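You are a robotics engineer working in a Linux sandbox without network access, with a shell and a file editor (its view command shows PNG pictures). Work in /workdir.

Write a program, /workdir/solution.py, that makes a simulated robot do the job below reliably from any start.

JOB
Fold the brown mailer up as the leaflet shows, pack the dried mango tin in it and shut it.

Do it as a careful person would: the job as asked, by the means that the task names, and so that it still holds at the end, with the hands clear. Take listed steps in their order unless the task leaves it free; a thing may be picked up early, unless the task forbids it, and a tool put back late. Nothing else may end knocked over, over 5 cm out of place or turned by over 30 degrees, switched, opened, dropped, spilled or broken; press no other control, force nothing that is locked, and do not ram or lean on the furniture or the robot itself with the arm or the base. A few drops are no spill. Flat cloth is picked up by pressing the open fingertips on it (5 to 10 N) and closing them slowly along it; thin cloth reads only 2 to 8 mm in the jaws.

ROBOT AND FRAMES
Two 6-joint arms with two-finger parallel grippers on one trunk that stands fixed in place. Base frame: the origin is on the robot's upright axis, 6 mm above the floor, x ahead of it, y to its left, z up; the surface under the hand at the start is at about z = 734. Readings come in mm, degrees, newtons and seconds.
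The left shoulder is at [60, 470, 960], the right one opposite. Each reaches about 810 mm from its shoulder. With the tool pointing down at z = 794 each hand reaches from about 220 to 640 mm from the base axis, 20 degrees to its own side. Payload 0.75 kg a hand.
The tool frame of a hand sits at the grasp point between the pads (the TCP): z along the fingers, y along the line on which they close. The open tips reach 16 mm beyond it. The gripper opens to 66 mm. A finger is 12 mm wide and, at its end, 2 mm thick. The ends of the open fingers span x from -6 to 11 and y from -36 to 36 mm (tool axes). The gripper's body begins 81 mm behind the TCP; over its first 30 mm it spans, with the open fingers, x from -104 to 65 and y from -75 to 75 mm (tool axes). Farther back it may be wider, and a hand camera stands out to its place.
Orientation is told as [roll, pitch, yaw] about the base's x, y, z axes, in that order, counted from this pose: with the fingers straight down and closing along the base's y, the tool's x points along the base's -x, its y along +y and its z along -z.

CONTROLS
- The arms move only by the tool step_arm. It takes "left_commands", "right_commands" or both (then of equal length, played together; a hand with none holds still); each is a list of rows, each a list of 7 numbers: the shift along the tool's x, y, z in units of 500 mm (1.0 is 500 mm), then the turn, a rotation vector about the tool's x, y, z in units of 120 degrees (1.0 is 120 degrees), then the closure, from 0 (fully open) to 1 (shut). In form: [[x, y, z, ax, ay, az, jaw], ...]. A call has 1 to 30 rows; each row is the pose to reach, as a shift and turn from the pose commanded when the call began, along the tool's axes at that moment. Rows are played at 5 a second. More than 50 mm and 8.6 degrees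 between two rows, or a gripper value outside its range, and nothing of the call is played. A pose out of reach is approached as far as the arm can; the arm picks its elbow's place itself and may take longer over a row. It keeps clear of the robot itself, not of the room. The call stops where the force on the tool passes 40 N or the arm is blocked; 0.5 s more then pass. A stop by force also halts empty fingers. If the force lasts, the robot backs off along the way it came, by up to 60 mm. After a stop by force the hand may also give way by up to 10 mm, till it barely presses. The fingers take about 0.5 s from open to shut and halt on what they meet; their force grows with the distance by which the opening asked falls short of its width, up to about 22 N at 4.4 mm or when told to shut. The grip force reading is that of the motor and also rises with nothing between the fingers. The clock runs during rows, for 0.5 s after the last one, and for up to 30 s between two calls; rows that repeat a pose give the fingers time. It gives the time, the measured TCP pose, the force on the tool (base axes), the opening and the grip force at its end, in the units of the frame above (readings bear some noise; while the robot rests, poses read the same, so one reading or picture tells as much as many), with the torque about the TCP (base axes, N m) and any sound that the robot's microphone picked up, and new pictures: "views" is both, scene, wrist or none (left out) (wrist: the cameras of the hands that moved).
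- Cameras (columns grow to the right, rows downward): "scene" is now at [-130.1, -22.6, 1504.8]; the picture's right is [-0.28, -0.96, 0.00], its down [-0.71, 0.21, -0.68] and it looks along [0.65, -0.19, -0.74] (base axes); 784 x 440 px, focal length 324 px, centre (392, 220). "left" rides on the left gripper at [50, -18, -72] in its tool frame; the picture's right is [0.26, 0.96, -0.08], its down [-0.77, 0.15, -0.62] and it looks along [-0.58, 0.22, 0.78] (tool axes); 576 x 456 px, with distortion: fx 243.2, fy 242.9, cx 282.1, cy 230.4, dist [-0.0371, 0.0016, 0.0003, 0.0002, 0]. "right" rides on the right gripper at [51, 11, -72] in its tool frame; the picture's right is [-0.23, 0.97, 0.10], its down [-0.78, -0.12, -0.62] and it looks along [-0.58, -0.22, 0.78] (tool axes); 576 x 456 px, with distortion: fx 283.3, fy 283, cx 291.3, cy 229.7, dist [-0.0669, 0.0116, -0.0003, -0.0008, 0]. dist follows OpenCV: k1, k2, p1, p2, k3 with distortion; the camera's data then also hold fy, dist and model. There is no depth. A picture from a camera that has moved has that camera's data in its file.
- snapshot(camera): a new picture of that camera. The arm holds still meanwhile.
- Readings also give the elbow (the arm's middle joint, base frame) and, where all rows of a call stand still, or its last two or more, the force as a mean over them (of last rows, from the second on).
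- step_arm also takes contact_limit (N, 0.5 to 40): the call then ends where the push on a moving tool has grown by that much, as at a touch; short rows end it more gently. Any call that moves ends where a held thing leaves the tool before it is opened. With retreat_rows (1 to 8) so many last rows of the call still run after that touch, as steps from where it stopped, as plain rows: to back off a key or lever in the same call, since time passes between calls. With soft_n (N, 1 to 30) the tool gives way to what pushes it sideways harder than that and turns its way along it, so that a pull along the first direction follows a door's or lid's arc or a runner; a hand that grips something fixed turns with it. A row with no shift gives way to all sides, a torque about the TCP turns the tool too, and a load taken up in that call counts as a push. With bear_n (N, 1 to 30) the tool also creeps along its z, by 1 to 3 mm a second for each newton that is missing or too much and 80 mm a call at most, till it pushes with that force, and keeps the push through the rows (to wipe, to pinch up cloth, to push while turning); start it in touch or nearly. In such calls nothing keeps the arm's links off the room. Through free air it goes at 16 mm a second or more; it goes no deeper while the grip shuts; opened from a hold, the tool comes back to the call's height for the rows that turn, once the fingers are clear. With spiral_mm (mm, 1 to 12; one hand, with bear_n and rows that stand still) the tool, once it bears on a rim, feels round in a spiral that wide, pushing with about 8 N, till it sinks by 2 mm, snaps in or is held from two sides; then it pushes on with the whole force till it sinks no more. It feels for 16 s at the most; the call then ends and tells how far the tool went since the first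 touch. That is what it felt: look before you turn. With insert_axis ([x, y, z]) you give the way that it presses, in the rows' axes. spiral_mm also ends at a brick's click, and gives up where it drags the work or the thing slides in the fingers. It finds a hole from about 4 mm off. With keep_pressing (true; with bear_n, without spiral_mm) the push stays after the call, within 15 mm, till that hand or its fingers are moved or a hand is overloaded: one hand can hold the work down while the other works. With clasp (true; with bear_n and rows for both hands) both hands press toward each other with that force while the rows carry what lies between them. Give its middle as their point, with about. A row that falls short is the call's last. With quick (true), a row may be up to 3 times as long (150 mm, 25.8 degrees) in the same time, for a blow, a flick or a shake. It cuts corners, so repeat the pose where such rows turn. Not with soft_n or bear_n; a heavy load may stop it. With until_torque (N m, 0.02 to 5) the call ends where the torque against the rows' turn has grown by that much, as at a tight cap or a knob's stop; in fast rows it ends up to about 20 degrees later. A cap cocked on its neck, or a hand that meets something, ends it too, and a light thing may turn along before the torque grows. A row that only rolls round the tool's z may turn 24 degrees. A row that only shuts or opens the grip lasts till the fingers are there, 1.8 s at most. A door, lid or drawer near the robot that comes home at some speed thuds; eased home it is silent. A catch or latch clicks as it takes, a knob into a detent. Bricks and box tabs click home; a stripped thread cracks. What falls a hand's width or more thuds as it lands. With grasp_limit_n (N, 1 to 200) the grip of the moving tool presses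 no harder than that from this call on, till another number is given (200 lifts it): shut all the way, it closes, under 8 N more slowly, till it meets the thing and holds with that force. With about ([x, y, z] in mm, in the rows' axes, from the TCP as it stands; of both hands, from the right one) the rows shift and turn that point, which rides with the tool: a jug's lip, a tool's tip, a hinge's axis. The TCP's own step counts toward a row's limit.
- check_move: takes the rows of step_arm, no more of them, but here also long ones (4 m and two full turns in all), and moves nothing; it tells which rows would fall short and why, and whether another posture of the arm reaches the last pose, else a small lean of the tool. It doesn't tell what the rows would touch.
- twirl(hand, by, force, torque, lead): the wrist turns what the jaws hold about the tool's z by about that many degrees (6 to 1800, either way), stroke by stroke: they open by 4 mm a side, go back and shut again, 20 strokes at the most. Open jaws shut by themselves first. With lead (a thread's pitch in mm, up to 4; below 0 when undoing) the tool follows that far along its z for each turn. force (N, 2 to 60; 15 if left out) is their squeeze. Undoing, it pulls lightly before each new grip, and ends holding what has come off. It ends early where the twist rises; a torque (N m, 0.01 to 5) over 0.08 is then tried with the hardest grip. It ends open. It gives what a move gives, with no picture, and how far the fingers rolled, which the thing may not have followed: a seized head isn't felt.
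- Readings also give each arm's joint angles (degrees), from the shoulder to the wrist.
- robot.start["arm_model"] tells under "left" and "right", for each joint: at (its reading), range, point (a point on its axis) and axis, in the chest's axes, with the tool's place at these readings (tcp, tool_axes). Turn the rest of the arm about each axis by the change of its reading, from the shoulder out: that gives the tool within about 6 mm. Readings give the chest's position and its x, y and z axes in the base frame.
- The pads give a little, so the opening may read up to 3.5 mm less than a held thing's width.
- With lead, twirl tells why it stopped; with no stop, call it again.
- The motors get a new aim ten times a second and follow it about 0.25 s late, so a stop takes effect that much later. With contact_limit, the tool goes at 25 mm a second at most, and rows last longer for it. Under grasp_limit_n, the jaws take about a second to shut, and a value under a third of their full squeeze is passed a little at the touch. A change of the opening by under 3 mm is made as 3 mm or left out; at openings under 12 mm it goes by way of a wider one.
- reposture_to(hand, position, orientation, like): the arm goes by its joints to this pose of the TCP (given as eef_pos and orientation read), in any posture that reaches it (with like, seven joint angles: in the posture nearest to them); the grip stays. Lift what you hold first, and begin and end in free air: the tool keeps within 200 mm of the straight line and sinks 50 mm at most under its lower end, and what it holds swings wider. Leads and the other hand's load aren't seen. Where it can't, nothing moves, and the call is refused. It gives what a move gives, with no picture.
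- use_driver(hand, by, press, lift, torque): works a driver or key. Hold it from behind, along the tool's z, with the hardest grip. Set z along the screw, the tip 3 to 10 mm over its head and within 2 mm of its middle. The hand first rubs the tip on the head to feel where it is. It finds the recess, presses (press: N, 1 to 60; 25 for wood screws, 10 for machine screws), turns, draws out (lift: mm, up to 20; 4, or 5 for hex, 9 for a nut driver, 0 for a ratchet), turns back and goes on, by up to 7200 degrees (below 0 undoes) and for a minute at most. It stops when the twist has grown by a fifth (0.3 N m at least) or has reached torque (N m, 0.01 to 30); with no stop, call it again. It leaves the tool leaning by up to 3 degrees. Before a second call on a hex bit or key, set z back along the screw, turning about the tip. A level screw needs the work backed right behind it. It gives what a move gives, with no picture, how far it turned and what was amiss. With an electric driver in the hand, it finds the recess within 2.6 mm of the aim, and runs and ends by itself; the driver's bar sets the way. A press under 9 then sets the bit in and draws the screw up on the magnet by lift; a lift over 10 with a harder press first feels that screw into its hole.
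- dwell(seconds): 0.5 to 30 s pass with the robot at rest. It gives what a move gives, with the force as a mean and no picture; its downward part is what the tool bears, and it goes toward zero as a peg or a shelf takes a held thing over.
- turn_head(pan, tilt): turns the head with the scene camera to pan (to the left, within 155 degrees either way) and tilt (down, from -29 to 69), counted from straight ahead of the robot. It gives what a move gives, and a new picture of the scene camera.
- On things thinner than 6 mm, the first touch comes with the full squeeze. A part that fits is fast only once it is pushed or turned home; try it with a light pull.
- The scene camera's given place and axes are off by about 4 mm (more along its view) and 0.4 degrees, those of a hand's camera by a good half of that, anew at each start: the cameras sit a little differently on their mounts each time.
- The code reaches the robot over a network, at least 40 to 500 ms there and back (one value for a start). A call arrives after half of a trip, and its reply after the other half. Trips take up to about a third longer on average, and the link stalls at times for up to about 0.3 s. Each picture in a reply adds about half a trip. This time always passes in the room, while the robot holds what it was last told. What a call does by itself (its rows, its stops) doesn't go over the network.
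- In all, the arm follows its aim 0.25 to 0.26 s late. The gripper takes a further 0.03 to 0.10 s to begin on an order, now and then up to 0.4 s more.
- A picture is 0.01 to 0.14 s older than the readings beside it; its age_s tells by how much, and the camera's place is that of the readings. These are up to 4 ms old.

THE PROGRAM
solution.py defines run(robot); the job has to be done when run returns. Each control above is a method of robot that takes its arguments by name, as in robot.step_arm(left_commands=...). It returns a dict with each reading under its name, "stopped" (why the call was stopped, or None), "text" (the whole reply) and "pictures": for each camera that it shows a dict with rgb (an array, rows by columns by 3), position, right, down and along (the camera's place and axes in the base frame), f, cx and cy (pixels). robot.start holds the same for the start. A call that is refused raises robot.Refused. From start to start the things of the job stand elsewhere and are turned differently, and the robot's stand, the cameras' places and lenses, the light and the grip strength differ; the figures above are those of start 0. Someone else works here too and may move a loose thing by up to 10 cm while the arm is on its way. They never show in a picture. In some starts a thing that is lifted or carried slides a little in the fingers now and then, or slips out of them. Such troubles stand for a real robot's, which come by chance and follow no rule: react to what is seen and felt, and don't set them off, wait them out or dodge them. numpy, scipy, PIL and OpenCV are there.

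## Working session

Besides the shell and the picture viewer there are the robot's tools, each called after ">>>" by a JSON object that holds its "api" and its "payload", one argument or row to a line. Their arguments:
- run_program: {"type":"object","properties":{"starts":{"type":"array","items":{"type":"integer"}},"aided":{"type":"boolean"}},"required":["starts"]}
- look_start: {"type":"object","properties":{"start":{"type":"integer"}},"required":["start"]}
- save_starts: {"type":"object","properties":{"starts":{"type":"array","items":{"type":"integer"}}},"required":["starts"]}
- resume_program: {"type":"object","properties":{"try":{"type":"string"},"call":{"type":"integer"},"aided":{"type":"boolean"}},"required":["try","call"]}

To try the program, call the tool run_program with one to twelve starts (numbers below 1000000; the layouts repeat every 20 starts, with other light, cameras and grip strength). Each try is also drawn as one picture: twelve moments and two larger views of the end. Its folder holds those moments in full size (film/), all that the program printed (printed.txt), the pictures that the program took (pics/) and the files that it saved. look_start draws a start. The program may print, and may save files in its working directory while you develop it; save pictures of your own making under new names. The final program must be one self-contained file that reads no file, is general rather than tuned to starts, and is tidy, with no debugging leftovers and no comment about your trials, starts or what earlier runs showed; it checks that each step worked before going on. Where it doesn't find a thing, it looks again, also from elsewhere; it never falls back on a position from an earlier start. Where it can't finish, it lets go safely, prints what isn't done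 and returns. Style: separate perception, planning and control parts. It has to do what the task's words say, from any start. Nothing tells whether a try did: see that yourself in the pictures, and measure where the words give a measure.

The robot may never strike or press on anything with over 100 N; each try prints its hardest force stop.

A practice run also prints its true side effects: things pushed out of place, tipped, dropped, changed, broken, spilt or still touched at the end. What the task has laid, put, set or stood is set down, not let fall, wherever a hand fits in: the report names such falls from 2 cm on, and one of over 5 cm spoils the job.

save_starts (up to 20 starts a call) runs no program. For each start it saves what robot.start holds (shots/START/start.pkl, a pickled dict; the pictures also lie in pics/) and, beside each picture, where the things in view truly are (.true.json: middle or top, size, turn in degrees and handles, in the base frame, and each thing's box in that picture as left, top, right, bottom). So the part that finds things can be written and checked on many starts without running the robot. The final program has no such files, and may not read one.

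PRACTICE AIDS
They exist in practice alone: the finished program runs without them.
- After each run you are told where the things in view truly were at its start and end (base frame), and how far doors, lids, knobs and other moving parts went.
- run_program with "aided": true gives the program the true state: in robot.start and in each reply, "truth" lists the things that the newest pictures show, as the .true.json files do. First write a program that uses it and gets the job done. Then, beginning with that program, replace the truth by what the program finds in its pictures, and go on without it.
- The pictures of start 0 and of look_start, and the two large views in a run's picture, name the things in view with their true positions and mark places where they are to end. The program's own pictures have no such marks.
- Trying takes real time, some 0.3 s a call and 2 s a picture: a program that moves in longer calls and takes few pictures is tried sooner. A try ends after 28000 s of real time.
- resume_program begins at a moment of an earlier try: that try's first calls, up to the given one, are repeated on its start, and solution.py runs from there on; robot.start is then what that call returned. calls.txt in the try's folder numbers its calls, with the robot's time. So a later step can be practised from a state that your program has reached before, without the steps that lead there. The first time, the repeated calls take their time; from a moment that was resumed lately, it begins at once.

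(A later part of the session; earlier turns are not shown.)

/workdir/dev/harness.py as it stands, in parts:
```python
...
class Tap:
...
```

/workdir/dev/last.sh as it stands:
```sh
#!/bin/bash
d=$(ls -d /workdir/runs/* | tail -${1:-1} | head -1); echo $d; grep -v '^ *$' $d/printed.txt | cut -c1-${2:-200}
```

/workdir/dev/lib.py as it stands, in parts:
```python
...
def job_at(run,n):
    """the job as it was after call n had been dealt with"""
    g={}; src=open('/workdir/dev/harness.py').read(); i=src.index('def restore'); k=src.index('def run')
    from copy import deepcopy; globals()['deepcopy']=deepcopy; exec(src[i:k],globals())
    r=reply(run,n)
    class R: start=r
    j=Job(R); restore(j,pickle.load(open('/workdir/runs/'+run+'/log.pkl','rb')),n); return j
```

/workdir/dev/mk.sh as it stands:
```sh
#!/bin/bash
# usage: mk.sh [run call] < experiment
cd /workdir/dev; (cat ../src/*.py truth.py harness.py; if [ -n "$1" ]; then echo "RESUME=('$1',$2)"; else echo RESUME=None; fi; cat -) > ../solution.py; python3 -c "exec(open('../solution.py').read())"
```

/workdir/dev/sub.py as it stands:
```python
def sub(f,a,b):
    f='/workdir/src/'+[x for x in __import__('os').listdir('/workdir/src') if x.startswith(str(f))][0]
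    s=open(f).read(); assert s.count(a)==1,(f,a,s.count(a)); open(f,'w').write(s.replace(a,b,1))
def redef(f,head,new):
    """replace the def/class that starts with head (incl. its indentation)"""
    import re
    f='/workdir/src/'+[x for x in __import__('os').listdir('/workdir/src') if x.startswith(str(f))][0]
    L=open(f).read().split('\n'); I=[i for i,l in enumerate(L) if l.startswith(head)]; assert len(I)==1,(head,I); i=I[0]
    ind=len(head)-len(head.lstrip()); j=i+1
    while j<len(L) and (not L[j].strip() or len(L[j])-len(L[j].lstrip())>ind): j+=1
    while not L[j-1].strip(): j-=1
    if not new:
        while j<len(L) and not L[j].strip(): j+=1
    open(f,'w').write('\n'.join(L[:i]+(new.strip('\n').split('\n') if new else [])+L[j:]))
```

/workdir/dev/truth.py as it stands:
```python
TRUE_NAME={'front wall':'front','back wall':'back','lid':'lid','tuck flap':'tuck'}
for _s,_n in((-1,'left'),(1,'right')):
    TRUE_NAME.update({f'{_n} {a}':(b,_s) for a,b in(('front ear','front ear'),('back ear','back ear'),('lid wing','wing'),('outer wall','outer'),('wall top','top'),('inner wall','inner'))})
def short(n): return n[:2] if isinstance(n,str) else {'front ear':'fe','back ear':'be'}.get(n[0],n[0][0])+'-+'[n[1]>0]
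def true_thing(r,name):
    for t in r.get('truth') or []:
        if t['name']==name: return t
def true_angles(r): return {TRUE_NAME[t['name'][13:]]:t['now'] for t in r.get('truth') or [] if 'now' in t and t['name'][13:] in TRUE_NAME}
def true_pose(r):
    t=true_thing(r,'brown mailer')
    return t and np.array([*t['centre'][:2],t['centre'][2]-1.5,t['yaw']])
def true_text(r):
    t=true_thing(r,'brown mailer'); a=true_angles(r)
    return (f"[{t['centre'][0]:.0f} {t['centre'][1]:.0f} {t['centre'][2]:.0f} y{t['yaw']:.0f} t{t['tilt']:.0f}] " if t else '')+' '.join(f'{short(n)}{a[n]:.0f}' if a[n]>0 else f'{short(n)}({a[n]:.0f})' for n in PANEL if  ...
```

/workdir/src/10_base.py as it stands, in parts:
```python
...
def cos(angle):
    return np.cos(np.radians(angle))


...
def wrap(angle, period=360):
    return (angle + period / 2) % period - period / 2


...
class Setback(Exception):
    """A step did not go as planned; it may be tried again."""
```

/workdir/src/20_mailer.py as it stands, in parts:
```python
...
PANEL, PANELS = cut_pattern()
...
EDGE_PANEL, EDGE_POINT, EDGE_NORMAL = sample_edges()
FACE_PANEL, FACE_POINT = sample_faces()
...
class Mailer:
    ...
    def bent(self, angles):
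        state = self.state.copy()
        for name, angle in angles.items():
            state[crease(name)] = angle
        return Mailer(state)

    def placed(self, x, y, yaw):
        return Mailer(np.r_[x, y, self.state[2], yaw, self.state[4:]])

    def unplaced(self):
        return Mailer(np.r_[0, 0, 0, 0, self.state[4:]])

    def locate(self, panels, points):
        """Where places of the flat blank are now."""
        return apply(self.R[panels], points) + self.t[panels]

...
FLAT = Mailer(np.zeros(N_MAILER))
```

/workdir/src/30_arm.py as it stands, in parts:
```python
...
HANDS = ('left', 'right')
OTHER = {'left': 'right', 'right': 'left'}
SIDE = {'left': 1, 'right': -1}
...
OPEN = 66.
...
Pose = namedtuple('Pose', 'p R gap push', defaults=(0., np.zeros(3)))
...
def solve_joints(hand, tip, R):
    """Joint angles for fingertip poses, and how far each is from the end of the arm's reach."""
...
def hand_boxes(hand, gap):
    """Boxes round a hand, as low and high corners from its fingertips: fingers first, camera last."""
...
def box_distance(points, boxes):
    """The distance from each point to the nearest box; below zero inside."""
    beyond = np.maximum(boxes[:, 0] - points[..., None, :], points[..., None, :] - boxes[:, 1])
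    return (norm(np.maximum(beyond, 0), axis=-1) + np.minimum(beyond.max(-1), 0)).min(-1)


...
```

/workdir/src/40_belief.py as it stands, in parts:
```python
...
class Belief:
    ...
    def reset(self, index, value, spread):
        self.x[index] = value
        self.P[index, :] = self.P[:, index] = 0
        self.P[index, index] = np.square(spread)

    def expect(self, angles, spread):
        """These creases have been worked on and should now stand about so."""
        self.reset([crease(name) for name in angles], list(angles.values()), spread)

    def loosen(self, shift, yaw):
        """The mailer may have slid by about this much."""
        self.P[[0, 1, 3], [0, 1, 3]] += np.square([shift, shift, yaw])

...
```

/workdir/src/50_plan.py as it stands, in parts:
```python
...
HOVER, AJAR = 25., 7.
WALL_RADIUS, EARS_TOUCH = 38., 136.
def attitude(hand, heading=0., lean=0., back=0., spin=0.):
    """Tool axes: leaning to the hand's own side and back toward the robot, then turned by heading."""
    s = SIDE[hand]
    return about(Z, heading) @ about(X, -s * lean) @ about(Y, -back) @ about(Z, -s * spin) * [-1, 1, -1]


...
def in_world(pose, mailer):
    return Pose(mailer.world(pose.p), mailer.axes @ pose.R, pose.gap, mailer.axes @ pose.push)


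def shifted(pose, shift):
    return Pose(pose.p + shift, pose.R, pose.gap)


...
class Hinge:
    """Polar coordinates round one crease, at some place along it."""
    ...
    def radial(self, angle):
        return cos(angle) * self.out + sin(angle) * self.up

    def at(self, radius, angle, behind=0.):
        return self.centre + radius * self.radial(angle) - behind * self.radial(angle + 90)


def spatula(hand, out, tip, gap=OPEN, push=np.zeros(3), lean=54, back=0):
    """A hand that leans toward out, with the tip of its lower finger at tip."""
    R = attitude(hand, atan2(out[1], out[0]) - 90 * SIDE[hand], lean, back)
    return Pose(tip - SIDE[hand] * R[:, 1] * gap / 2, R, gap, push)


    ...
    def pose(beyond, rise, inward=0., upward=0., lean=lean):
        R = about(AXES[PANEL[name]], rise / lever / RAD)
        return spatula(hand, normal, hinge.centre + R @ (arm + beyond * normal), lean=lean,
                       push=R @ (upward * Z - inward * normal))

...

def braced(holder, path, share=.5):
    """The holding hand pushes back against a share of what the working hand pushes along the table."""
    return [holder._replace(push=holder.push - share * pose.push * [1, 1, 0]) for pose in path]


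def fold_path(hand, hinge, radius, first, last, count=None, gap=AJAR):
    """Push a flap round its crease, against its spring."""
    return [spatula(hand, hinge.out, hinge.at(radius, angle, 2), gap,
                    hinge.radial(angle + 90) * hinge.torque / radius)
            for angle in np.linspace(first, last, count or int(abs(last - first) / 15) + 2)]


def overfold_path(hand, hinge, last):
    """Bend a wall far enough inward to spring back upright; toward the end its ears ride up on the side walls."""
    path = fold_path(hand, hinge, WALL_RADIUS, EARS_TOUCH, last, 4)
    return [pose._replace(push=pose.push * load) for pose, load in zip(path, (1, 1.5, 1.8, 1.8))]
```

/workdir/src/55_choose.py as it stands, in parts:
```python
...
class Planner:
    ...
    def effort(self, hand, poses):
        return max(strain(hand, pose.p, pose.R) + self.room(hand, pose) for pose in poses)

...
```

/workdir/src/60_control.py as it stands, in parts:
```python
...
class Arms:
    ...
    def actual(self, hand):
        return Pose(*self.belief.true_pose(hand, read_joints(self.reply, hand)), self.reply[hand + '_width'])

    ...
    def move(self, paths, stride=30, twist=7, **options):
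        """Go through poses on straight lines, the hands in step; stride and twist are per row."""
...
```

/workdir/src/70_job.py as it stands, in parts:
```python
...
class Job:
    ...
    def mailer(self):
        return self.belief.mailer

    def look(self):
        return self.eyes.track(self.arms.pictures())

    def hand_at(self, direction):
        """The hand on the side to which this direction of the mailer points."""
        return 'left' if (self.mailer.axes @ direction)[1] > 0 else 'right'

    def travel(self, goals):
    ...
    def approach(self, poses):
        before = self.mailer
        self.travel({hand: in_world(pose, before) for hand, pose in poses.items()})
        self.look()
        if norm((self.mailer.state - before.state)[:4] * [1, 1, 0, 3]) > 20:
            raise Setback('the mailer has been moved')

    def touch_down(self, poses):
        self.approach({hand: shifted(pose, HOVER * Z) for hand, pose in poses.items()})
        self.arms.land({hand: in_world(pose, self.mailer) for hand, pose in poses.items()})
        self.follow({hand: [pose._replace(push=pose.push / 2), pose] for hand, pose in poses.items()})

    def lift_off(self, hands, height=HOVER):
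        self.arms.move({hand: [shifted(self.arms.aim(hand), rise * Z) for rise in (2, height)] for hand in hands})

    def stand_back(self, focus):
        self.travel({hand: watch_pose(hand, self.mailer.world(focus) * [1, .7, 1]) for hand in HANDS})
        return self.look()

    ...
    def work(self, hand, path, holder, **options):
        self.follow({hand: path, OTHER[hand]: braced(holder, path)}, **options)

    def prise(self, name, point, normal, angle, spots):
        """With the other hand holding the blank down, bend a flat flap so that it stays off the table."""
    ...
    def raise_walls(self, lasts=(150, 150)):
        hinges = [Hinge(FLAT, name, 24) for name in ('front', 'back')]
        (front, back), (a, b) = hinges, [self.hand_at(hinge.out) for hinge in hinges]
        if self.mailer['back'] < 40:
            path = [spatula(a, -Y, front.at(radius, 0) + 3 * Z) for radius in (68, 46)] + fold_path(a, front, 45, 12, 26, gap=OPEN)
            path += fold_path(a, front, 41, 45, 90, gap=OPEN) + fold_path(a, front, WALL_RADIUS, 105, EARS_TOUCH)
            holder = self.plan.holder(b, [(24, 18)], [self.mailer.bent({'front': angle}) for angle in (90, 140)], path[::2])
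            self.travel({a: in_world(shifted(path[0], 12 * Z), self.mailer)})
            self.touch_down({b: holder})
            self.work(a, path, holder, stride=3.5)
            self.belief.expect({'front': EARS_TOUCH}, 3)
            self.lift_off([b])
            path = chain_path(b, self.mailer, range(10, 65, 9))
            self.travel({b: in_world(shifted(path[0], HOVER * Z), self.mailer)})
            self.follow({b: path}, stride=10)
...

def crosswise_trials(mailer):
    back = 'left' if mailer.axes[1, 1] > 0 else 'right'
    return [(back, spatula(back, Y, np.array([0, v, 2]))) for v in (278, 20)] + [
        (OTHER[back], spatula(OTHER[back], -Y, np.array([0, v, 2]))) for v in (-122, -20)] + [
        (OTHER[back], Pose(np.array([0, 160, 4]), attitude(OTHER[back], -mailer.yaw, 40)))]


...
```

View /workdir/runs/049_start0/film.png

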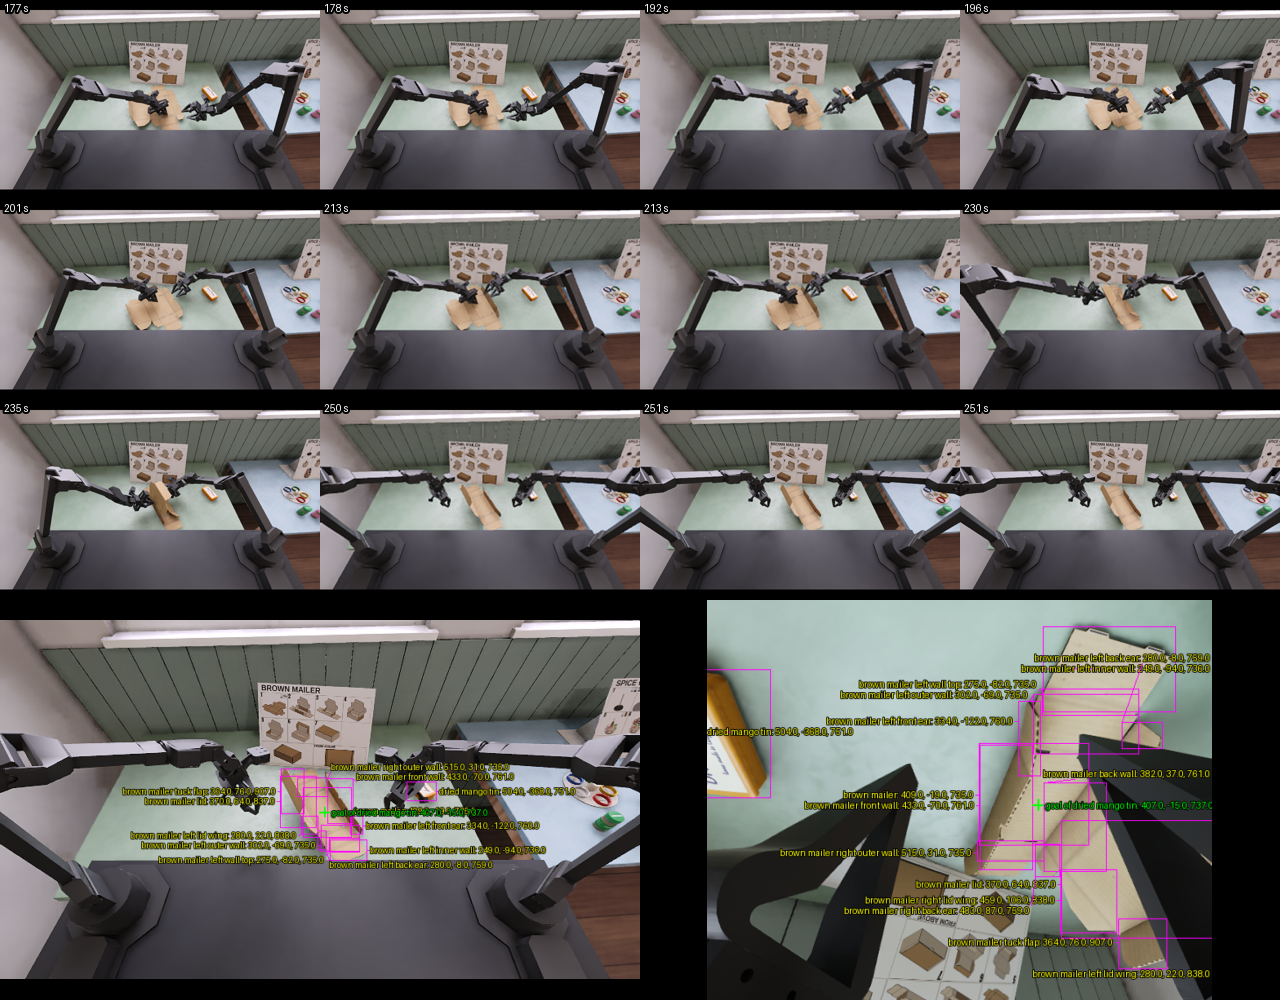

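```bash
cd /workdir && cat >> dev/lib.py <<'E'
exec(open('/workdir/dev/truth.py').read())
def clearance(hand,pose,mailer,skip=()):
    """nearest card to fingers and to body; pose in the mailer's frame"""
    own=mailer.unplaced(); k=np.r_[FACE_PANEL,EDGE_PANEL]; pts=own.locate(k,np.vstack([FACE_POINT,EDGE_POINT]))
    keep=~np.isin(k,[PANEL[n] for n in skip])&(pts[:,2]>6); k=k[keep]; q=(pts[keep]-pose.p)@pose.R; B=hand_boxes(hand,round(pose.gap)); out=''
    for name,b in (('fing',B[:8]),('body',B[8:])):
        d=box_distance(q,b); i=d.argmin(); out+=f' {name} {d[i]:.0f} {short(list(PANEL)[k[i]])}'
    return out
E
python3 - <<'E'
exec(open('/workdir/dev/sub.py').read())
sub(50,"def braced(holder",'''def wall_pinch(hand, mailer, lean=0):
    """Astride the top of the front wall."""
    top = Hinge(mailer, 'front', -45 * SIDE[hand]).at(54, mailer['front'])
    return Pose(top - 20 * Z, attitude(hand, 90, lean, spin=90), 0)


def ear_path(hand, mailer, ear, last):
    """Come down behind an ear, sweep it far enough round to spring back square, and leave upward."""
    hinge = Hinge(mailer, ear, 76 if ear[0] == 'back ear' else -76)
    out, path = ear[1] * X, []
    for angle in np.linspace(mailer[ear] - 22, last, 12):
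        back = np.interp(angle, (30, 120), (0, 15)) if ear[0] == 'back ear' else 0
        tip = np.r_[hinge.at(38, angle, 2 + 4 * abs(cos(angle)))[:2], 18]
        path.append(spatula(hand, out, tip, AJAR, hinge.radial(angle + 90) * hinge.torque / 38, 48, back))
    return [shifted(path[0], 30 * (Z + out))] + path + [shifted(path[-3], 50 * Z + 10 * out)]


def braced(holder''')
E
cat > /tmp/a.py <<'E'
exec(open('/workdir/dev/lib.py').read())
j=job_at('049_start0',100); m=j.mailer.placed(370,0,-90)
for ear in (('front ear',1),('back ear',1)):
    for p in ear_path('right',m,ear,165): print(p.p.round(),clearance('right',p,m,[ear]),round(j.plan.effort('right',[in_world(p,m)])))
    m=m.bent({ear:92})
for s in (j.mailer,m): p=in_world(wall_pinch('right',s),s); print(j.plan.effort('right',[p]),solve_joints('right',p.p,p.R))
E
python3 /tmp/a.py
```

```text
[142. -83.  51.]  fing 51 fr body 109 w+ 0
[112. -83.  21.]  fing 25 fr body 82 w+ 0
[119. -74.  21.]  fing 25 fr body 80 w+ 0
[123. -63.  21.]  fing 27 fr body 76 w+ 0
[123. -50.  21.]  fing 27 fr body 69 w+ 0
[119. -38.  21.]  fing 25 fr body 60 w+ 0
[111. -28.  21.]  fing 25 fr body 49 w+ 0
[ 99. -21.  21.]  fing 25 fr body 37 w+ 0
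[ 86. -18.  21.]  fing 22 fr body 24 w+ 0
[ 75. -19.  21.]  fing 18 fr body 13 w+ 0
[ 65. -24.  21.]  fing 13 fr body 8 w+ 0
[ 56. -31.  21.]  fing 5 fr body 12 w+ 0
[ 50. -41.  21.]  fing -3 fr body 19 w+ 0
[ 75. -24.  71.]  fing 25 fr body 33 w+ 0
[146.  83.  51.]  fing 30 w+ body 57 w+ 0
[116.  83.  21.]  fing 21 w+ body 15 w+ 0
[121.  74.  21.]  fing 25 w+ body 20 w+ 0
[123.  62.  21.]  fing 26 w+ body 27 w+ 0
[122.  51.  21.]  fing 26 w+ body 34 w+ 0
[117.  40.  21.]  fing 26 ba body 44 w+ 0
[108.  31.  21.]  fing 27 ba body 50 w+ 0
[96. 25. 21.]  fing 20 fe+ body 42 w+ 0
[84. 24. 21.]  fing 13 fe+ body 33 w+ 0
[74. 25. 21.]  fing 9 fe+ body 26 w+ 0
[64. 30. 21.]  fing 8 fe+ body 18 w+ 0
[56. 36. 21.]  fing 9 fe+ body 8 w+ 0
[50. 46. 21.]  fing 4 ba body 2 w+ 0
[74. 30. 71.]  fing 32 ba body 48 w+ 0
0.0 (array([  45.8 ,   58.98,   46.02,    0.  ,   75.  , -159.  ]), np.float64(27.577510497998446))
0.0 (array([ 59.32,  41.54,  80.51,   0.  ,  57.95, -30.68]), np.float64(107.16308066033434))
```

```bash
cd /workdir && python3 - <<'E'
exec(open('/workdir/dev/sub.py').read())
sub(70,"\n\ndef crosswise_trials",'''
    def place_tray(self, goal):
        """Slide and turn the mailer by its front wall."""
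        def grips(hand, lean):
            pinch, start = wall_pinch(hand, self.mailer, lean), self.mailer
            return [in_world(pinch, start.placed(*(start.origin + (goal.origin - start.origin) * share)[:2],
                                                 start.yaw + wrap(goal.yaw - start.yaw) * share))
                    for share in np.linspace(0, 1, 7)]

        hand, lean = min(product(HANDS, (10, 0, 20, -10)), key=lambda way: self.plan.effort(way[0], grips(*way)))
        self.approach({hand: shifted(wall_pinch(hand, self.mailer, lean), 45 * Z)._replace(gap=40)})
        path = grips(hand, lean)
        self.arms.move({hand: [path[0]._replace(gap=40), path[0]]}, stride=10, pause=2)
        if not .5 < self.arms.actual(hand).gap < 6:
            raise Setback('the front wall is not in the fingers')
        self.arms.move({hand: path + [path[-1]._replace(gap=40)]}, stride=10, twist=4)
        self.lift_off([hand], 45)
        self.belief.reset([0, 1, 3], goal.state[[0, 1, 3]], [8, 8, 4])
        self.stand_back(0 * X)

    def fold_ear(self, ear, last=162):
        hand = self.hand_at(ear[1] * X)
        path = ear_path(hand, self.mailer, ear, last)
        holder = self.plan.holder(OTHER[hand], [(-25 * ear[1], -10)], [self.mailer], path[-3:])
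        self.travel({hand: in_world(path[0], self.mailer)})
        self.touch_down({OTHER[hand]: holder})
        self.work(hand, ear_path(hand, self.mailer, ear, last)[:-1], holder, stride=5)
        self.work(hand, ear_path(hand, self.mailer, ear, last)[-1:], holder, stride=10)
        self.lift_off([OTHER[hand]], 60)
        self.belief.expect({ear: 85}, 20)
        self.belief.expect({name: self.mailer[name] for name in ('front', 'back')}, 4)
        self.belief.loosen(3, 1.5)
        self.look()


def crosswise_trials''')
E
dev/mk.sh 049_start0 100 <<'E'
def main(j):
    Tap.verbose=1
    j.place_tray(j.lengthwise)
    for e in (('front ear',1),('back ear',1)): j.fold_ear(e)
    j.stand_back(0*X)
E
```

```text
(no output)
```

>>> {"api": "resume_program", "payload": {
  "try": "049_start0",
  "call": 100,
  "aided": true
}}

```text
start 0: the program ran to its end; ended at 334 s after 30 calls; force stops 0; side effects: none; picture: runs/050_start0/film.png
truly, at the start (base frame, mm): brown mailer middle [366.0, 130.0, 735.0], turned 48.0 degrees; dried mango tin middle [428.0, -286.0, 751.0], turned -156.0 degrees; brown mailer inside top [363.0, 133.0, 737.0], turned 48.0 degrees; brown mailer right outer wall middle [444.0, 217.0, 735.0], turned to -0.0 degrees (shut 90.0, open 0.0); brown mailer right wall top middle [464.0, 240.0, 735.0], turned to 0.0 degrees (shut 90.0, open 0.0); brown mailer right back ear middle [380.0, 268.0, 735.0], turned to 0.0 degrees (shut 90.0, open 0.0); brown mailer right inner wall middle [484.0, 261.0, 735.0], turned to 0.0 degrees (shut 90.0, open 0.0); brown mailer right front ear middle [501.0, 159.0, 735.0], turned to -0.0 degrees (shut 90.0, open 0.0); brown mailer back wall middle [304.0, 185.0, 735.0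], turned to -0.0 degrees (shut 90.0, open 0.0); brown mailer front wall middle [427.0, 75.0, 735.0], turned to 0.0 degrees (shut 90.0, open 0.0); brown mailer right lid wing middle [308.0, 314.0, 735.0], turned to 0.0 degrees (shut 90.0, open 0.0); brown mailer lid middle [243.0, 240.0, 735.0], turned to -0.0 degrees (shut 90.0, open 0.0); brown mailer left front ear middle [351.0, -8.0, 735.0], turned to -0.0 degrees (shut 90.0, open 0.0); brown mailer left outer wall middle [287.0, 42.0, 735.0], turned to -0.0 degrees (shut 90.0, open 0.0); brown mailer left back ear middle [230.0, 101.0, 735.0], turned to 0.0 degrees (shut 90.0, open 0.0); brown mailer left inner wall middle [247.0, -2.0, 735.0], turned to 0.0 degrees (shut 90.0, open 0.0)
truly, at the end (base frame, mm): brown mailer middle [402.0, 16.0, 735.0], turned -70.0 degrees; dried mango tin middle [504.0, -368.0, 751.0], turned -156.0 degrees; brown mailer inside top [405.0, 17.0, 737.0], turned -70.0 degrees; brown mailer left inner wall middle [341.0, 182.0, 736.0], turned to 0.2 degrees (shut 90.0, open 0.0); brown mailer right front ear middle [388.0, -109.0, 760.0], turned to 2.2 degrees (shut 90.0, open 0.0); brown mailer left wall top middle [351.0, 154.0, 735.0], turned to 1.0 degrees (shut 90.0, open 0.0); brown mailer left front ear middle [305.0, 99.0, 760.0], turned to -11.2 degrees (shut 90.0, open 0.0); brown mailer left lid wing middle [469.0, 145.0, 831.0], turned to 0.2 degrees (shut 90.0, open 0.0); brown mailer left outer wall middle [361.0, 126.0, 735.0], turned to 0.2 degrees (shut 90.0, open 0.0); brown mailer left back ear middle [427.0, 144.0, 758.0], turned to -5.6 degrees (shut 90.0, open 0.0); brown mailer right wall top middle [452.0, -123.0, 735.0], turned to 0.6 degrees (shut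 90.0, open 0.0); brown mailer right inner wall middle [462.0, -150.0, 736.0], turned to -0.0 degrees (shut 90.0, open 0.0); brown mailer right outer wall middle [442.0, -95.0, 735.0], turned to 0.1 degrees (shut 90.0, open 0.0); brown mailer front wall middle [348.0, -4.0, 761.0], turned to 88.9 degrees (shut 90.0, open 0.0); brown mailer right back ear middle [472.0, -53.0, 768.0], turned to 86.3 degrees (shut 90.0, open 0.0); brown mailer lid middle [502.0, 52.0, 830.0], turned to -13.0 degrees (shut 90.0, open 0.0)
truly, parts that move: brown mailer right outer wall turns from 90 (shut) to 0 (open) degrees: -0 at the start, -0 to 0.4 on the way, 0.1 at the end; brown mailer right wall top turns from 90 (shut) to 0 (open) degrees: 0 at the start, 0 to 0.6 on the way, 0.6 at the end; brown mailer right back ear turns from 90 (shut) to 0 (open) degrees: 0 at the start, -18.8 to 167 on the way, 86.3 at the end; brown mailer right inner wall turns from 90 (shut) to 0 (open) degrees: 0 at the start, 0 to 0 on the way, -0 at the end; brown mailer right front ear turns from 90 (shut) to 0 (open) degrees: -0 at the start, -36.5 to 22.2 on the way, 2.2 at the end; brown mailer back wall turns from 90 (shut) to 0 (open) degrees: -0 at the start, -0 to 145.2 on the way, 68.6 at the end; brown mailer front wall turns from 90 (shut) to 0 (open) degrees: 0 at the start, 0 to 151.3 on the way, 88.9 at the end; brown mailer right lid wing turns from 90 (shut) to 0 (open) degrees: 0 at the start, 0 to 0.1 on the way, 0.1 at the end
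```

```bash
cd /workdir && dev/last.sh 1 190
```

```text
/workdir/runs/050_start0
#101 257s r(45,-35,79)e(0,0,-1)w41 F(-9,-3,1) | [409 -19 735 y25 t0] fr89 ba78 li(-13) tu50 fe-(-11) fe+(-16) be+(-6)
#102 258s look q0.83 [402 -22 735 y25] fr91 ba77 li(-12) tu46 fe-(-12) be-(-7) fe+(-15) be+(-6) | [409 -19 735 y25 t0] fr89 ba78 li(-13) tu50 fe-(-11) fe+(-16) be+(-6)
#103 262s r(46,-52,33)e(1,3,-2)w2 F(-5,-2,2) | [407 -16 735 y25 t0] fr90 ba76 li(-13) tu50 fe-(-11) fe+(-16) be+(-6)
#104 269s r(-86,10,35)e(-1,0,-1)w2 F(-6,-4,1) | [378 2 736 y-86 t0] fr90 ba76 li(-13) fe-(-11) fe+(-16) be+(-6)
#105 271s r(-71,7,35)e(0,0,-1)w40 F(-3,-2,1) | [379 2 735 y-89 t0] fr89 ba76 li(-13) fe-(-11) fe+(-16) be+(-6)
#106 272s r(-69,10,81)e(2,2,0)w40 F(1,0,-4) | [379 2 735 y-89 t0] fr89 ba76 li(-13) tu50 fe-(-11) fe+(-16) be+(-6)
#107 275s l(-221,-64,151)e(0,0,5)w66 F(5,5,-1) r(217,-62,150)e(-3,2,5)w66 F(-4,5,-2) | [379 2 735 y-89 t0] fr89 fe-(-11) be-(-6) fe+(-16) be+(-6)
#108 276s look q0.74 [373 -1 736 y-89] fr91 ba77 li(-12) tu47 fe-(-12) be-(-6) fe+(-15) be+(-6) | [379 2 735 y-89 t0] fr89 fe-(-11) be-(-6) fe+(-16) be+(-6)
#109 280s r(144,-84,51)e(-1,0,3)w7 F(0,2,2) | [379 2 735 y-89 t0] fr89 ba76 fe-(-11) fe+(-16) be+(-6)
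#110 282s l(-28,-11,24)e(-3,-1,-5)w0 F(-6,-3,2) | [379 2 735 y-89 t0] fr89 ba76 li(-13) fe-(-11) be-(-6) fe+(-16)
#111 283s look q0.75 [373 -1 735 y-89] fr90 ba77 li(-12) tu47 fe-(-12) be-(-6) fe+(-15) be+(-6) | [379 2 735 y-89 t0] fr89 ba76 li(-13) fe-(-11) be-(-6) fe+(-16)
#112 285s l(-25,-8,5)e(0,2,5)w0 F(-11,-6,16) | [381 0 735 y-89 t0] fr89 ba75 li(-13) fe-(-11) be-(-6) fe+(-16)
#113 288s l(-25,-8,4)e(0,2,0)w0 F(0,1,20) | [381 -1 735 y-89 t0] fr89 ba75 li(-13) fe-(-11) be-(-6) fe+(-16)
#114 294s l(-31,1,4)e(-6,11,0)w0 F(-3,1,18) r(96,-23,17)e(2,-3,-2)w6 F(11,-10,5) | [396 10 735 y-76 t0] fr96 ba74 li(-13) fe-(-11) be-(-6) fe+22 be+(-6)
#115 298s l(-38,7,5)e(-13,17,1)w0 F(-8,-2,20) r(48,-46,21)e(-5,-7,3)w7 F(-4,4,-6) | [405 21 735 y-70 t0] fr89 ba74 li(-13) fe-(-11) be-(-6) fe+2
#116 300s l(-38,7,5)e(-13,17,1)w0 F(-8,0,25) r(79,-23,69)e(1,0,1)w7 F(-4,4,-4) | [405 21 735 y-70 t0] fr89 ba74 li(-13) fe-(-11) be-(-6) fe+2
#117 302s l(-24,-9,63)e(1,1,-1)w0 F(2,2,-4) | [401 16 735 y-70 t0] fr89 ba74 li(-13) fe-(-11) be-(-6) fe+2 be+(-6)
#118 303s look q0.82 [395 14 735 y-70] fr85 ba75 li(-12) tu47 fe-(-12) be-(-6) fe+93 be+(-6) | [401 16 735 y-70 t0] fr89 ba74 li(-13) fe-(-11) be-(-6) fe+2 be+(-6)
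#119 307s r(144,83,49)e(-5,0,1)w7 F(1,-12,3) | [401 16 735 y-70 t0] fr89 ba74 li(-13) fe-(-11) be-(-6) fe+2 be+(-6)
#120 308s l(-24,-10,30)e(1,0,1)w0 F(0,0,2) | [401 16 735 y-70 t0] fr89 ba74 li(-13) fe-(-11) be-(-6) be+(-6)
#121 309s look q0.77 [395 14 735 y-70] fr85 ba74 li(-12) tu47 fe-(-12) be-(-5) fe+93 be+(-6) | [401 16 735 y-70 t0] fr89 ba74 li(-13) fe-(-11) be-(-6) be+(-6)
#122 312s l(-24,-9,4)e(1,1,4)w0 F(-7,-1,8) | [402 15 735 y-70 t0] fr89 ba73 li(-13) fe-(-11) be-(-6) fe+2 be+(-6)
#123 314s l(-23,-9,5)e(2,1,1)w0 F(2,1,19) | [402 15 735 y-70 t0] fr89 ba73 li(-13) fe-(-11) be-(-6) fe+2 be+(-6)
#124 320s l(-23,-10,4)e(2,0,0)w0 F(-2,0,19) r(87,25,16)e(-5,-1,-2)w7 F(-1,8,-5) | [402 15 735 y-70 t0] fr89 ba76 li(-13) fe-(-11) be-(-6) fe+2 be+107
#125 324s l(-23,-10,5)e(2,0,0)w0 F(3,1,23) r(53,47,18)e(0,1,0)w7 F(1,-8,3) | [402 15 735 y-70 t0] fr89 ba69 li(-13) fe-(-11) be-(-6) fe+2 be+167
#126 326s l(-24,-10,4)e(1,0,0)w0 F(6,1,20) r(77,30,66)e(-1,0,-2)w7 F(-2,6,-6) | [402 15 735 y-70 t0] fr89 ba69 li(-13) fe-(-11) be-(-6) fe+2 be+88
#127 328s l(-27,-8,62)e(-2,2,-2)w0 F(2,0,-4) | [402 16 735 y-70 t0] fr89 ba69 li(-13) fe-(-11) be-(-6) fe+2 be+86
#128 329s look q0.79 [396 13 735 y-70] fr85 ba69 li(-12) tu47 fe-(-12) be-(-5) fe+93 be+85 | [402 16 735 y-70 t0] fr89 ba69 li(-13) fe-(-11) be-(-6) fe+2 be+86
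#129 333s l(-222,15,149)e(3,2,3)w66 F(6,3,-2) r(187,-136,149)e(-2,1,3)w66 F(-2,5,-2) | [402 16 735 y-70 t0] fr89 li(-13) fe-(-11) be-(-6) fe+2 be+86
#130 334s look q0.83 [396 13 735 y-70] fr85 ba69 li(-12) tu47 fe-(-11) be-(-5) fe+94 be+85 | [402 16 735 y-70 t0] fr89 li(-13) fe-(-11) be-(-6) fe+2 be+86
```

```bash
cd /workdir && python3 - <<'E'
exec(open('/workdir/dev/sub.py').read())
sub(50,"""        back = np.interp(angle, (30, 120), (0, 15)) if ear[0] == 'back ear' else 0
        tip = np.r_[hinge.at(38, angle, 2 + 4 * abs(cos(angle)))[:2], 18]
""","""        back = np.interp(angle, (30, 120), (0, 15) if ear[0] == 'back ear' else (18, 0))
        tip = np.r_[hinge.at(40, angle, 2 + 4 * abs(cos(angle)))[:2], np.interp(angle, (0, 80, 160), (11, 16, 13))]
""")
sub(50,"hinge.torque / 38, 48, back))","hinge.torque / 40, 48, back))")
sub(70,"self.belief.expect({ear: 85}, 20)","self.belief.expect({ear: 55}, 32)")
E
dev/mk.sh 050_start0 108 <<'E'
def main(j):
    Tap.verbose=1
    for e in (('front ear',1),('back ear',1)): j.fold_ear(e)
    Tap.verbose=0
    j.prise(('outer',1),(202,0),X,40,[(30,-10)])
E
```

```text
(no output)
```

>>> {"api": "resume_program", "payload": {
  "try": "050_start0",
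  "call": 108,
  "aided": true
}}

```text
start 0: the program ran to its end; ended at 367 s after 36 calls; force stops 0; side effects: mailer is still touched; picture: runs/051_start0/film.png
truly, at the start (base frame, mm): brown mailer middle [366.0, 130.0, 735.0], turned 48.0 degrees; dried mango tin middle [428.0, -286.0, 751.0], turned -156.0 degrees; brown mailer inside top [363.0, 133.0, 737.0], turned 48.0 degrees; brown mailer right outer wall middle [444.0, 217.0, 735.0], turned to -0.0 degrees (shut 90.0, open 0.0); brown mailer right wall top middle [464.0, 240.0, 735.0], turned to 0.0 degrees (shut 90.0, open 0.0); brown mailer right back ear middle [380.0, 268.0, 735.0], turned to 0.0 degrees (shut 90.0, open 0.0); brown mailer right inner wall middle [484.0, 261.0, 735.0], turned to 0.0 degrees (shut 90.0, open 0.0); brown mailer right front ear middle [501.0, 159.0, 735.0], turned to -0.0 degrees (shut 90.0, open 0.0); brown mailer back wall middle [304.0, 185.0, 735.0], turned to -0.0 degrees (shut 90.0, open 0.0); brown mailer front wall middle [427.0, 75.0, 735.0], turned to 0.0 degrees (shut 90.0, open 0.0); brown mailer right lid wing middle [308.0, 314.0, 735.0], turned to 0.0 degrees (shut 90.0, open 0.0); brown mailer lid middle [243.0, 240.0, 735.0], turned to -0.0 degrees (shut 90.0, open 0.0); brown mailer left front ear middle [351.0, -8.0, 735.0], turned to -0.0 degrees (shut 90.0, open 0.0); brown mailer left outer wall middle [287.0, 42.0, 735.0], turned to -0.0 degrees (shut 90.0, open 0.0); brown mailer left back ear middle [230.0, 101.0, 735.0], turned to 0.0 degrees (shut 90.0, open 0.0); brown mailer left inner wall middle [247.0, -2.0, 735.0], turned to 0.0 degrees (shut 90.0, open 0.0)
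truly, at the end (base frame, mm): brown mailer middle [377.0, 9.0, 735.0], turned -86.0 degrees; dried mango tin middle [504.0, -368.0, 751.0], turned -156.0 degrees; brown mailer inside top [381.0, 10.0, 737.0], turned -86.0 degrees; brown mailer right inner wall middle [388.0, -165.0, 754.0], turned to 0.2 degrees (shut 90.0, open 0.0); brown mailer front wall middle [316.0, 6.0, 761.0], turned to 81.2 degrees (shut 90.0, open 0.0); brown mailer right front ear middle [346.0, -81.0, 764.0], turned to 88.0 degrees (shut 90.0, open 0.0); brown mailer back wall middle [442.0, 13.0, 760.0], turned to 70.6 degrees (shut 90.0, open 0.0); brown mailer right back ear middle [424.0, -77.0, 767.0], turned to 85.6 degrees (shut 90.0, open 0.0); brown mailer right wall top middle [386.0, -137.0, 745.0], turned to 7.5 degrees (shut 90.0, open 0.0); brown mailer right outer wall middle [384.0, -108.0, 740.0], turned to 9.7 degrees (shut 90.0, open 0.0); brown mailer lid middle [480.0, 16.0, 832.0], turned to -13.1 degrees (shut 90.0, open 0.0); brown mailer left outer wall middle [369.0, 127.0, 735.0], turned to 0.0 degrees (shut 90.0, open 0.0); brown mailer left front ear middle [305.0, 117.0, 759.0], turned to -11.2 degrees (shut 90.0, open 0.0); brown mailer right lid wing middle [487.0, -83.0, 833.0], turned to 0.1 degrees (shut 90.0, open 0.0); brown mailer left back ear middle [437.0, 125.0, 758.0], turned to -5.6 degrees (shut 90.0, open 0.0); brown mailer left wall top middle [368.0, 156.0, 735.0], turned to 0.9 degrees (shut 90.0, open 0.0)
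truly, parts that move: brown mailer right outer wall turns from 90 (shut) to 0 (open) degrees: -0 at the start, -0 to 32.4 on the way, 9.7 at the end; brown mailer right wall top turns from 90 (shut) to 0 (open) degrees: 0 at the start, 0 to 19.8 on the way, 7.5 at the end; brown mailer right back ear turns from 90 (shut) to 0 (open) degrees: 0 at the start, -5.6 to 165.7 on the way, 85.6 at the end; brown mailer right inner wall turns from 90 (shut) to 0 (open) degrees: 0 at the start, -1.5 to 8.6 on the way, 0.2 at the end; brown mailer right front ear turns from 90 (shut) to 0 (open) degrees: -0 at the start, -16.3 to 169.2 on the way, 88 at the end; brown mailer back wall turns from 90 (shut) to 0 (open) degrees: -0 at the start, -0 to 77.8 on the way, 70.6 at the end; brown mailer front wall turns from 90 (shut) to 0 (open) degrees: 0 at the start, 0 to 90 on the way, 81.2 at the end; brown mailer right lid wing turns from 90 (shut) to 0 (open) degrees: 0 at the start, 0 to 0.1 on the way, 0.1 at the end
```

```bash
cd /workdir && dev/last.sh 1 190
```

```text
/workdir/runs/051_start0
#109 280s r(146,-85,43)e(0,-1,2)w6 F(2,-3,4) | [379 2 735 y-89 t0] fr89 ba76 fe-(-11) fe+(-16) be+(-6)
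#110 283s l(-27,-11,28)e(-2,-1,-1)w0 F(-5,-4,2) | [379 2 735 y-89 t0] fr89 ba76 li(-13) fe-(-11) be-(-6) fe+(-16)
#111 284s look q0.74 [373 -1 735 y-89] fr91 ba77 li(-12) tu47 fe-(-12) be-(-6) fe+(-15) be+(-6) | [379 2 735 y-89 t0] fr89 ba76 li(-13) fe-(-11) be-(-6) fe+(-16)
#112 286s l(-25,-8,5)e(0,2,5)w0 F(-5,-3,7) | [381 -1 735 y-89 t0] fr89 ba75 li(-13) fe-(-11) be-(-6) fe+(-16)
#113 288s l(-24,-8,4)e(1,2,0)w0 F(3,3,21) | [381 -2 735 y-89 t0] fr89 ba75 li(-13) fe-(-11) be-(-6) fe+(-16)
#114 295s l(-24,-8,5)e(1,2,1)w0 F(-4,-2,17) r(92,-18,17)e(-2,0,1)w6 F(3,-4,3) | [381 -1 735 y-89 t0] fr88 ba75 li(-13) fe-(-11) be-(-6) fe+103 be+(-6)
#115 299s l(-25,-8,4)e(0,2,0)w0 F(3,1,16) r(49,-40,15)e(-2,-2,1)w6 F(-2,5,-5) | [381 -1 735 y-89 t0] fr83 ba75 li(-13) fe-(-11) be-(-6) fe+169 be+(-6)
#116 301s l(-25,-8,4)e(0,2,0)w0 F(-2,-1,20) r(75,-21,67)e(-2,1,2)w6 F(-3,4,-4) | [381 -1 735 y-89 t0] fr81 ba75 li(-13) fe-(-11) be-(-6) fe+89 be+(-6)
#117 303s l(-25,-10,64)e(0,0,0)w0 F(0,0,-4) | [381 -1 735 y-89 t0] fr81 ba75 li(-13) fe-(-11) be-(-6) fe+88 be+(-6)
#118 304s look q0.78 [375 -4 735 y-89] fr82 ba76 li(-12) tu47 fe-(-12) be-(-6) fe+87 be+(-6) | [381 -1 735 y-89 t0] fr81 ba75 li(-13) fe-(-11) be-(-6) fe+88 be+(-6)
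#119 307s r(147,85,44)e(-3,0,2)w6 F(3,-4,3) | [381 -1 735 y-89 t0] fr81 ba75 li(-13) fe-(-11) be-(-6) fe+88 be+(-6)
#120 308s l(-26,-11,27)e(-1,-1,-2)w0 F(-4,-2,2) | [381 -1 735 y-89 t0] fr81 ba75 li(-13) fe-(-11) be-(-6) fe+88 be+(-6)
#121 310s look q0.78 [375 -4 735 y-89] fr81 ba76 li(-12) tu47 fe-(-12) be-(-5) fe+87 be+(-6) | [381 -1 735 y-89 t0] fr81 ba75 li(-13) fe-(-11) be-(-6) fe+88 be+(-6)
#122 312s l(-25,-8,5)e(0,2,5)w0 F(-8,-5,10) | [382 -3 735 y-89 t0] fr81 ba75 li(-13) fe-(-11) be-(-6) fe+88 be+(-6)
#123 314s l(-24,-8,4)e(1,2,0)w0 F(8,4,19) | [383 -3 735 y-89 t0] fr81 ba75 li(-13) fe-(-11) be-(-6) fe+88 be+(-6)
#124 321s l(-25,-8,4)e(0,2,0)w0 F(-2,-1,20) r(88,21,18)e(-3,-2,2)w6 F(-1,3,-4) | [383 -3 735 y-89 t0] fr81 ba77 li(-13) fe-(-11) be-(-6) fe+88 be+102
#125 324s l(-24,-9,4)e(0,1,0)w0 F(1,1,24) r(52,45,13)e(1,1,0)w6 F(4,-4,3) | [383 -3 735 y-89 t0] fr81 ba71 li(-13) fe-(-11) be-(-6) fe+88 be+166
#126 326s l(-24,-9,4)e(1,1,0)w0 F(4,2,21) r(75,29,66)e(-1,1,1)w6 F(-4,4,-5) | [383 -3 735 y-89 t0] fr81 ba71 li(-13) fe-(-11) be-(-6) fe+88 be+87
#127 328s l(-26,-8,59)e(-1,2,-5)w0 F(0,0,-4) | [383 -3 735 y-89 t0] fr81 ba71 li(-13) fe-(-11) be-(-6) fe+88 be+86
#128 329s look q0.78 [377 -5 736 y-89] fr81 ba71 li(-12) tu47 fe-(-11) be-(-5) fe+87 be+85 | [383 -3 735 y-89 t0] fr81 ba71 li(-13) fe-(-11) be-(-6) fe+88 be+86
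#130 334s look q0.75 [377 -5 736 y-89] fr81 ba71 li(-12) tu47 fe-(-11) be-(-5) fe+87 be+85 | [383 -3 735 y-89 t0] fr81 ba71 li(-13) fe-(-11) fe+88 be+86
#136 348s look q0.76 [375 -0 736 y-88] fr81 ba71 li(-12) tu47 fe-(-11) be-(-5) fe+88 be+85 | [381 3 735 y-88 t0] fr81 ba71 li(-13) fe-(-11) be-(-6) fe+88 be+86 t+6
#138 353s look q0.73 [375 -0 736 y-88] fr81 ba71 li(-12) tu47 fe-(-11) be-(-5) fe+88 be+85 | [381 3 735 y-88 t0] fr81 ba71 li(-13) fe-(-11) be-(-6) fe+88 be+86 t+6
#144 366s look q0.71 [371 6 736 y-86] fr81 ba71 li(-12) tu47 fe-(-11) be-(-5) fe+88 be+86 o+13 | [377 9 735 y-86 t0] fr81 ba71 li(-13) fe-(-11) be-(-6) fe+88 be+86 o+10 t+8
```

```bash
cd /workdir && python3 - <<'E'
exec(open('/workdir/dev/sub.py').read())
sub(50,"def braced(holder",'''def side_paths(hand, side):
    """Loosen a prised side; stand it up; roll it over with one finger while the other backs it, and squeeze."""
    hinge, out = Hinge(FLAT, ('outer', side), -12), side * X
    loosen = [spatula(hand, out, hinge.at(radius, 0) + 2 * Z) for radius in (126, 102)]
    loosen += fold_path(hand, hinge, 98, 14, 45, gap=OPEN) + [spatula(hand, out, hinge.at(135, 30))]
    stand = [spatula(hand, out, hinge.at(radius, 0) + 5 * Z, AJAR) for radius in (135, 100)]
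    stand += [fold_path(hand, hinge, radius, angle, angle)[0] for radius, angle in ((90, 20), (82, 45), (78, 68), (70, 88))]
    roll = [spatula(hand, out, hinge.at(height, 90, 1.5), gap, -push * out - down * Z, lean, back)
            for height, gap, lean, back, push, down in (
                (36, 55, 54, 5, 3, 0), (29, 51, 32, 15, 4, 2), (24, 45, 18, 15, 4, 2), (23, 35, 8, 15, 3, 2),
                (20, 20, 3, 15, 2, 2), (18, 8, 0, 15, 1, 2))]
    return loosen, stand, roll + [roll[-1]._replace(gap=0)]


def braced(holder''')
sub(70,"""            path += fold_path(a, front, 41, 45, 90, gap=OPEN) + fold_path(a, front, WALL_RADIUS, 105, EARS_TOUCH)
""","""            path += fold_path(a, front, 41, 45, 130, gap=40) + overfold_path(a, front, EARS_TOUCH)[:1]
""")
E
cat > /tmp/a.py <<'E'
exec(open('/workdir/dev/lib.py').read())
j=job_at('051_start0',144); m=j.mailer
for p in side_paths('right',1)[2]: print(p.p.round(),clearance('right',p,m,[('outer',1),('top',1),('inner',1)]),round(j.plan.effort('right',[in_world(p,m)])))
E
python3 /tmp/a.py
dev/mk.sh 051_start0 144 <<'E'
def main(j):
    self=j; hand='right'; side=1
    self.lift_off(['left'])
    loosen,stand,roll=side_paths(hand,side)
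    holder=self.plan.holder('left',[(-45,-10)],[self.mailer],roll)
    self.touch_down({'left':holder})
    Tap.verbose=2
    self.work(hand,loosen,holder,stride=7)
    self.work(hand,stand,holder,stride=7)
    for p in roll: self.work(hand,[p],holder,stride=4,twist=3)
    self.work(hand,[roll[-1]._replace(push=-10*Z)],holder,pause=4)
    self.work(hand,[roll[-1]._replace(gap=30)],holder,pause=2)
    self.lift_off(HANDS,60)
    self.belief.expect({(n,side):90 for n in ('outer','top','inner')},4)
    self.belief.expect({'front':85,'back':80},8)
    self.stand_back(0*X)
E
```

```text
[ 76. -12.  60.]  fing 3 fe+ body 46 w+ 0
[ 71. -12.  44.]  fing 3 fe+ body 51 fr 43
[ 71. -12.  32.]  fing 3 fe+ body 43 fr 0
[ 75. -12.  27.]  fing 3 fe+ body 39 fr 0
[ 82. -12.  22.]  fing 3 fe+ body 36 fr 0
[ 88. -12.  20.]  fing 3 fe+ body 33 fr 0
[ 88. -12.  20.]  fing -1 fe+ body 33 fr 0
```

>>> {"api": "resume_program", "payload": {
  "try": "051_start0",
  "call": 144,
  "aided": true
}}

```text
start 0: the program ran to its end; ended at 421 s after 20 calls; force stops 0; side effects: none; picture: runs/052_start0/film.png
truly, at the start (base frame, mm): brown mailer middle [366.0, 130.0, 735.0], turned 48.0 degrees; dried mango tin middle [428.0, -286.0, 751.0], turned -156.0 degrees; brown mailer inside top [363.0, 133.0, 737.0], turned 48.0 degrees; brown mailer right outer wall middle [444.0, 217.0, 735.0], turned to -0.0 degrees (shut 90.0, open 0.0); brown mailer right wall top middle [464.0, 240.0, 735.0], turned to 0.0 degrees (shut 90.0, open 0.0); brown mailer right back ear middle [380.0, 268.0, 735.0], turned to 0.0 degrees (shut 90.0, open 0.0); brown mailer right inner wall middle [484.0, 261.0, 735.0], turned to 0.0 degrees (shut 90.0, open 0.0); brown mailer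 right front ear middle [501.0, 159.0, 735.0], turned to -0.0 degrees (shut 90.0, open 0.0); brown mailer back wall middle [304.0, 185.0, 735.0], turned to -0.0 degrees (shut 90.0, open 0.0); brown mailer front wall middle [427.0, 75.0, 735.0], turned to 0.0 degrees (shut 90.0, open 0.0); brown mailer right lid wing middle [308.0, 314.0, 735.0], turned to 0.0 degrees (shut 90.0, open 0.0); brown mailer lid middle [243.0, 240.0, 735.0], turned to -0.0 degrees (shut 90.0, open 0.0); brown mailer left front ear middle [351.0, -8.0, 735.0], turned to -0.0 degrees (shut 90.0, open 0.0); brown mailer left outer wall middle [287.0, 42.0, 735.0], turned to -0.0 degrees (shut 90.0, open 0.0); brown mailer left back ear middle [230.0, 101.0, 735.0], turned to 0.0 degrees (shut 90.0, open 0.0); brown mailer left inner wall middle [247.0, -2.0, 735.0], turned to 0.0 degrees (shut 90.0, open 0.0)
truly, at the end (base frame, mm): brown mailer middle [378.0, 2.0, 735.0], turned -88.0 degrees; dried mango tin middle [504.0, -368.0, 751.0], turned -156.0 degrees; brown mailer inside top [382.0, 2.0, 737.0], turned -88.0 degrees; brown mailer right inner wall middle [382.0, -99.0, 810.0], turned to 32.5 degrees (shut 90.0, open 0.0); brown mailer right wall top middle [382.0, -114.0, 785.0], turned to 30.4 degrees (shut 90.0, open 0.0); brown mailer left front ear middle [304.0, 111.0, 758.0], turned to -11.2 degrees (shut 90.0, open 0.0); brown mailer right front ear middle [340.0, -88.0, 767.0], turned to 88.1 degrees (shut 90.0, open 0.0); brown mailer left inner wall middle [371.0, 179.0, 736.0], turned to 0.2 degrees (shut 90.0, open 0.0); brown mailer right outer wall middle [382.0, -101.0, 759.0], turned to 61.7 degrees (shut 90.0, open 0.0); brown mailer left wall top middle [372.0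, 149.0, 735.0], turned to 0.8 degrees (shut 90.0, open 0.0); brown mailer left outer wall middle [373.0, 119.0, 735.0], turned to 0.0 degrees (shut 90.0, open 0.0); brown mailer right back ear middle [425.0, -85.0, 768.0], turned to 85.7 degrees (shut 90.0, open 0.0); brown mailer left back ear middle [442.0, 117.0, 757.0], turned to -5.6 degrees (shut 90.0, open 0.0); brown mailer left lid wing middle [485.0, 105.0, 829.0], turned to 0.2 degrees (shut 90.0, open 0.0); brown mailer right lid wing middle [493.0, -92.0, 829.0], turned to 0.1 degrees (shut 90.0, open 0.0); brown mailer front wall middle [313.0, -1.0, 760.0], turned to 71.5 degrees (shut 90.0, open 0.0)
truly, parts that move: brown mailer right outer wall turns from 90 (shut) to 0 (open) degrees: -0 at the start, -0 to 106.5 on the way, 61.7 at the end; brown mailer right wall top turns from 90 (shut) to 0 (open) degrees: 0 at the start, 0 to 55.9 on the way, 30.4 at the end; brown mailer right back ear turns from 90 (shut) to 0 (open) degrees: 0 at the start, -5.6 to 165.7 on the way, 85.7 at the end; brown mailer right inner wall turns from 90 (shut) to 0 (open) degrees: 0 at the start, -1.5 to 58.3 on the way, 32.5 at the end; brown mailer right front ear turns from 90 (shut) to 0 (open) degrees: -0 at the start, -16.3 to 169.2 on the way, 88.1 at the end; brown mailer back wall turns from 90 (shut) to 0 (open) degrees: -0 at the start, -0 to 77 on the way, 66.1 at the end; brown mailer front wall turns from 90 (shut) to 0 (open) degrees: 0 at the start, 0 to 89 on the way, 71.5 at the end; brown mailer right lid wing turns from 90 (shut) to 0 (open) degrees: 0 at the start, 0 to 0.1 on the way, 0.1 at the end
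```

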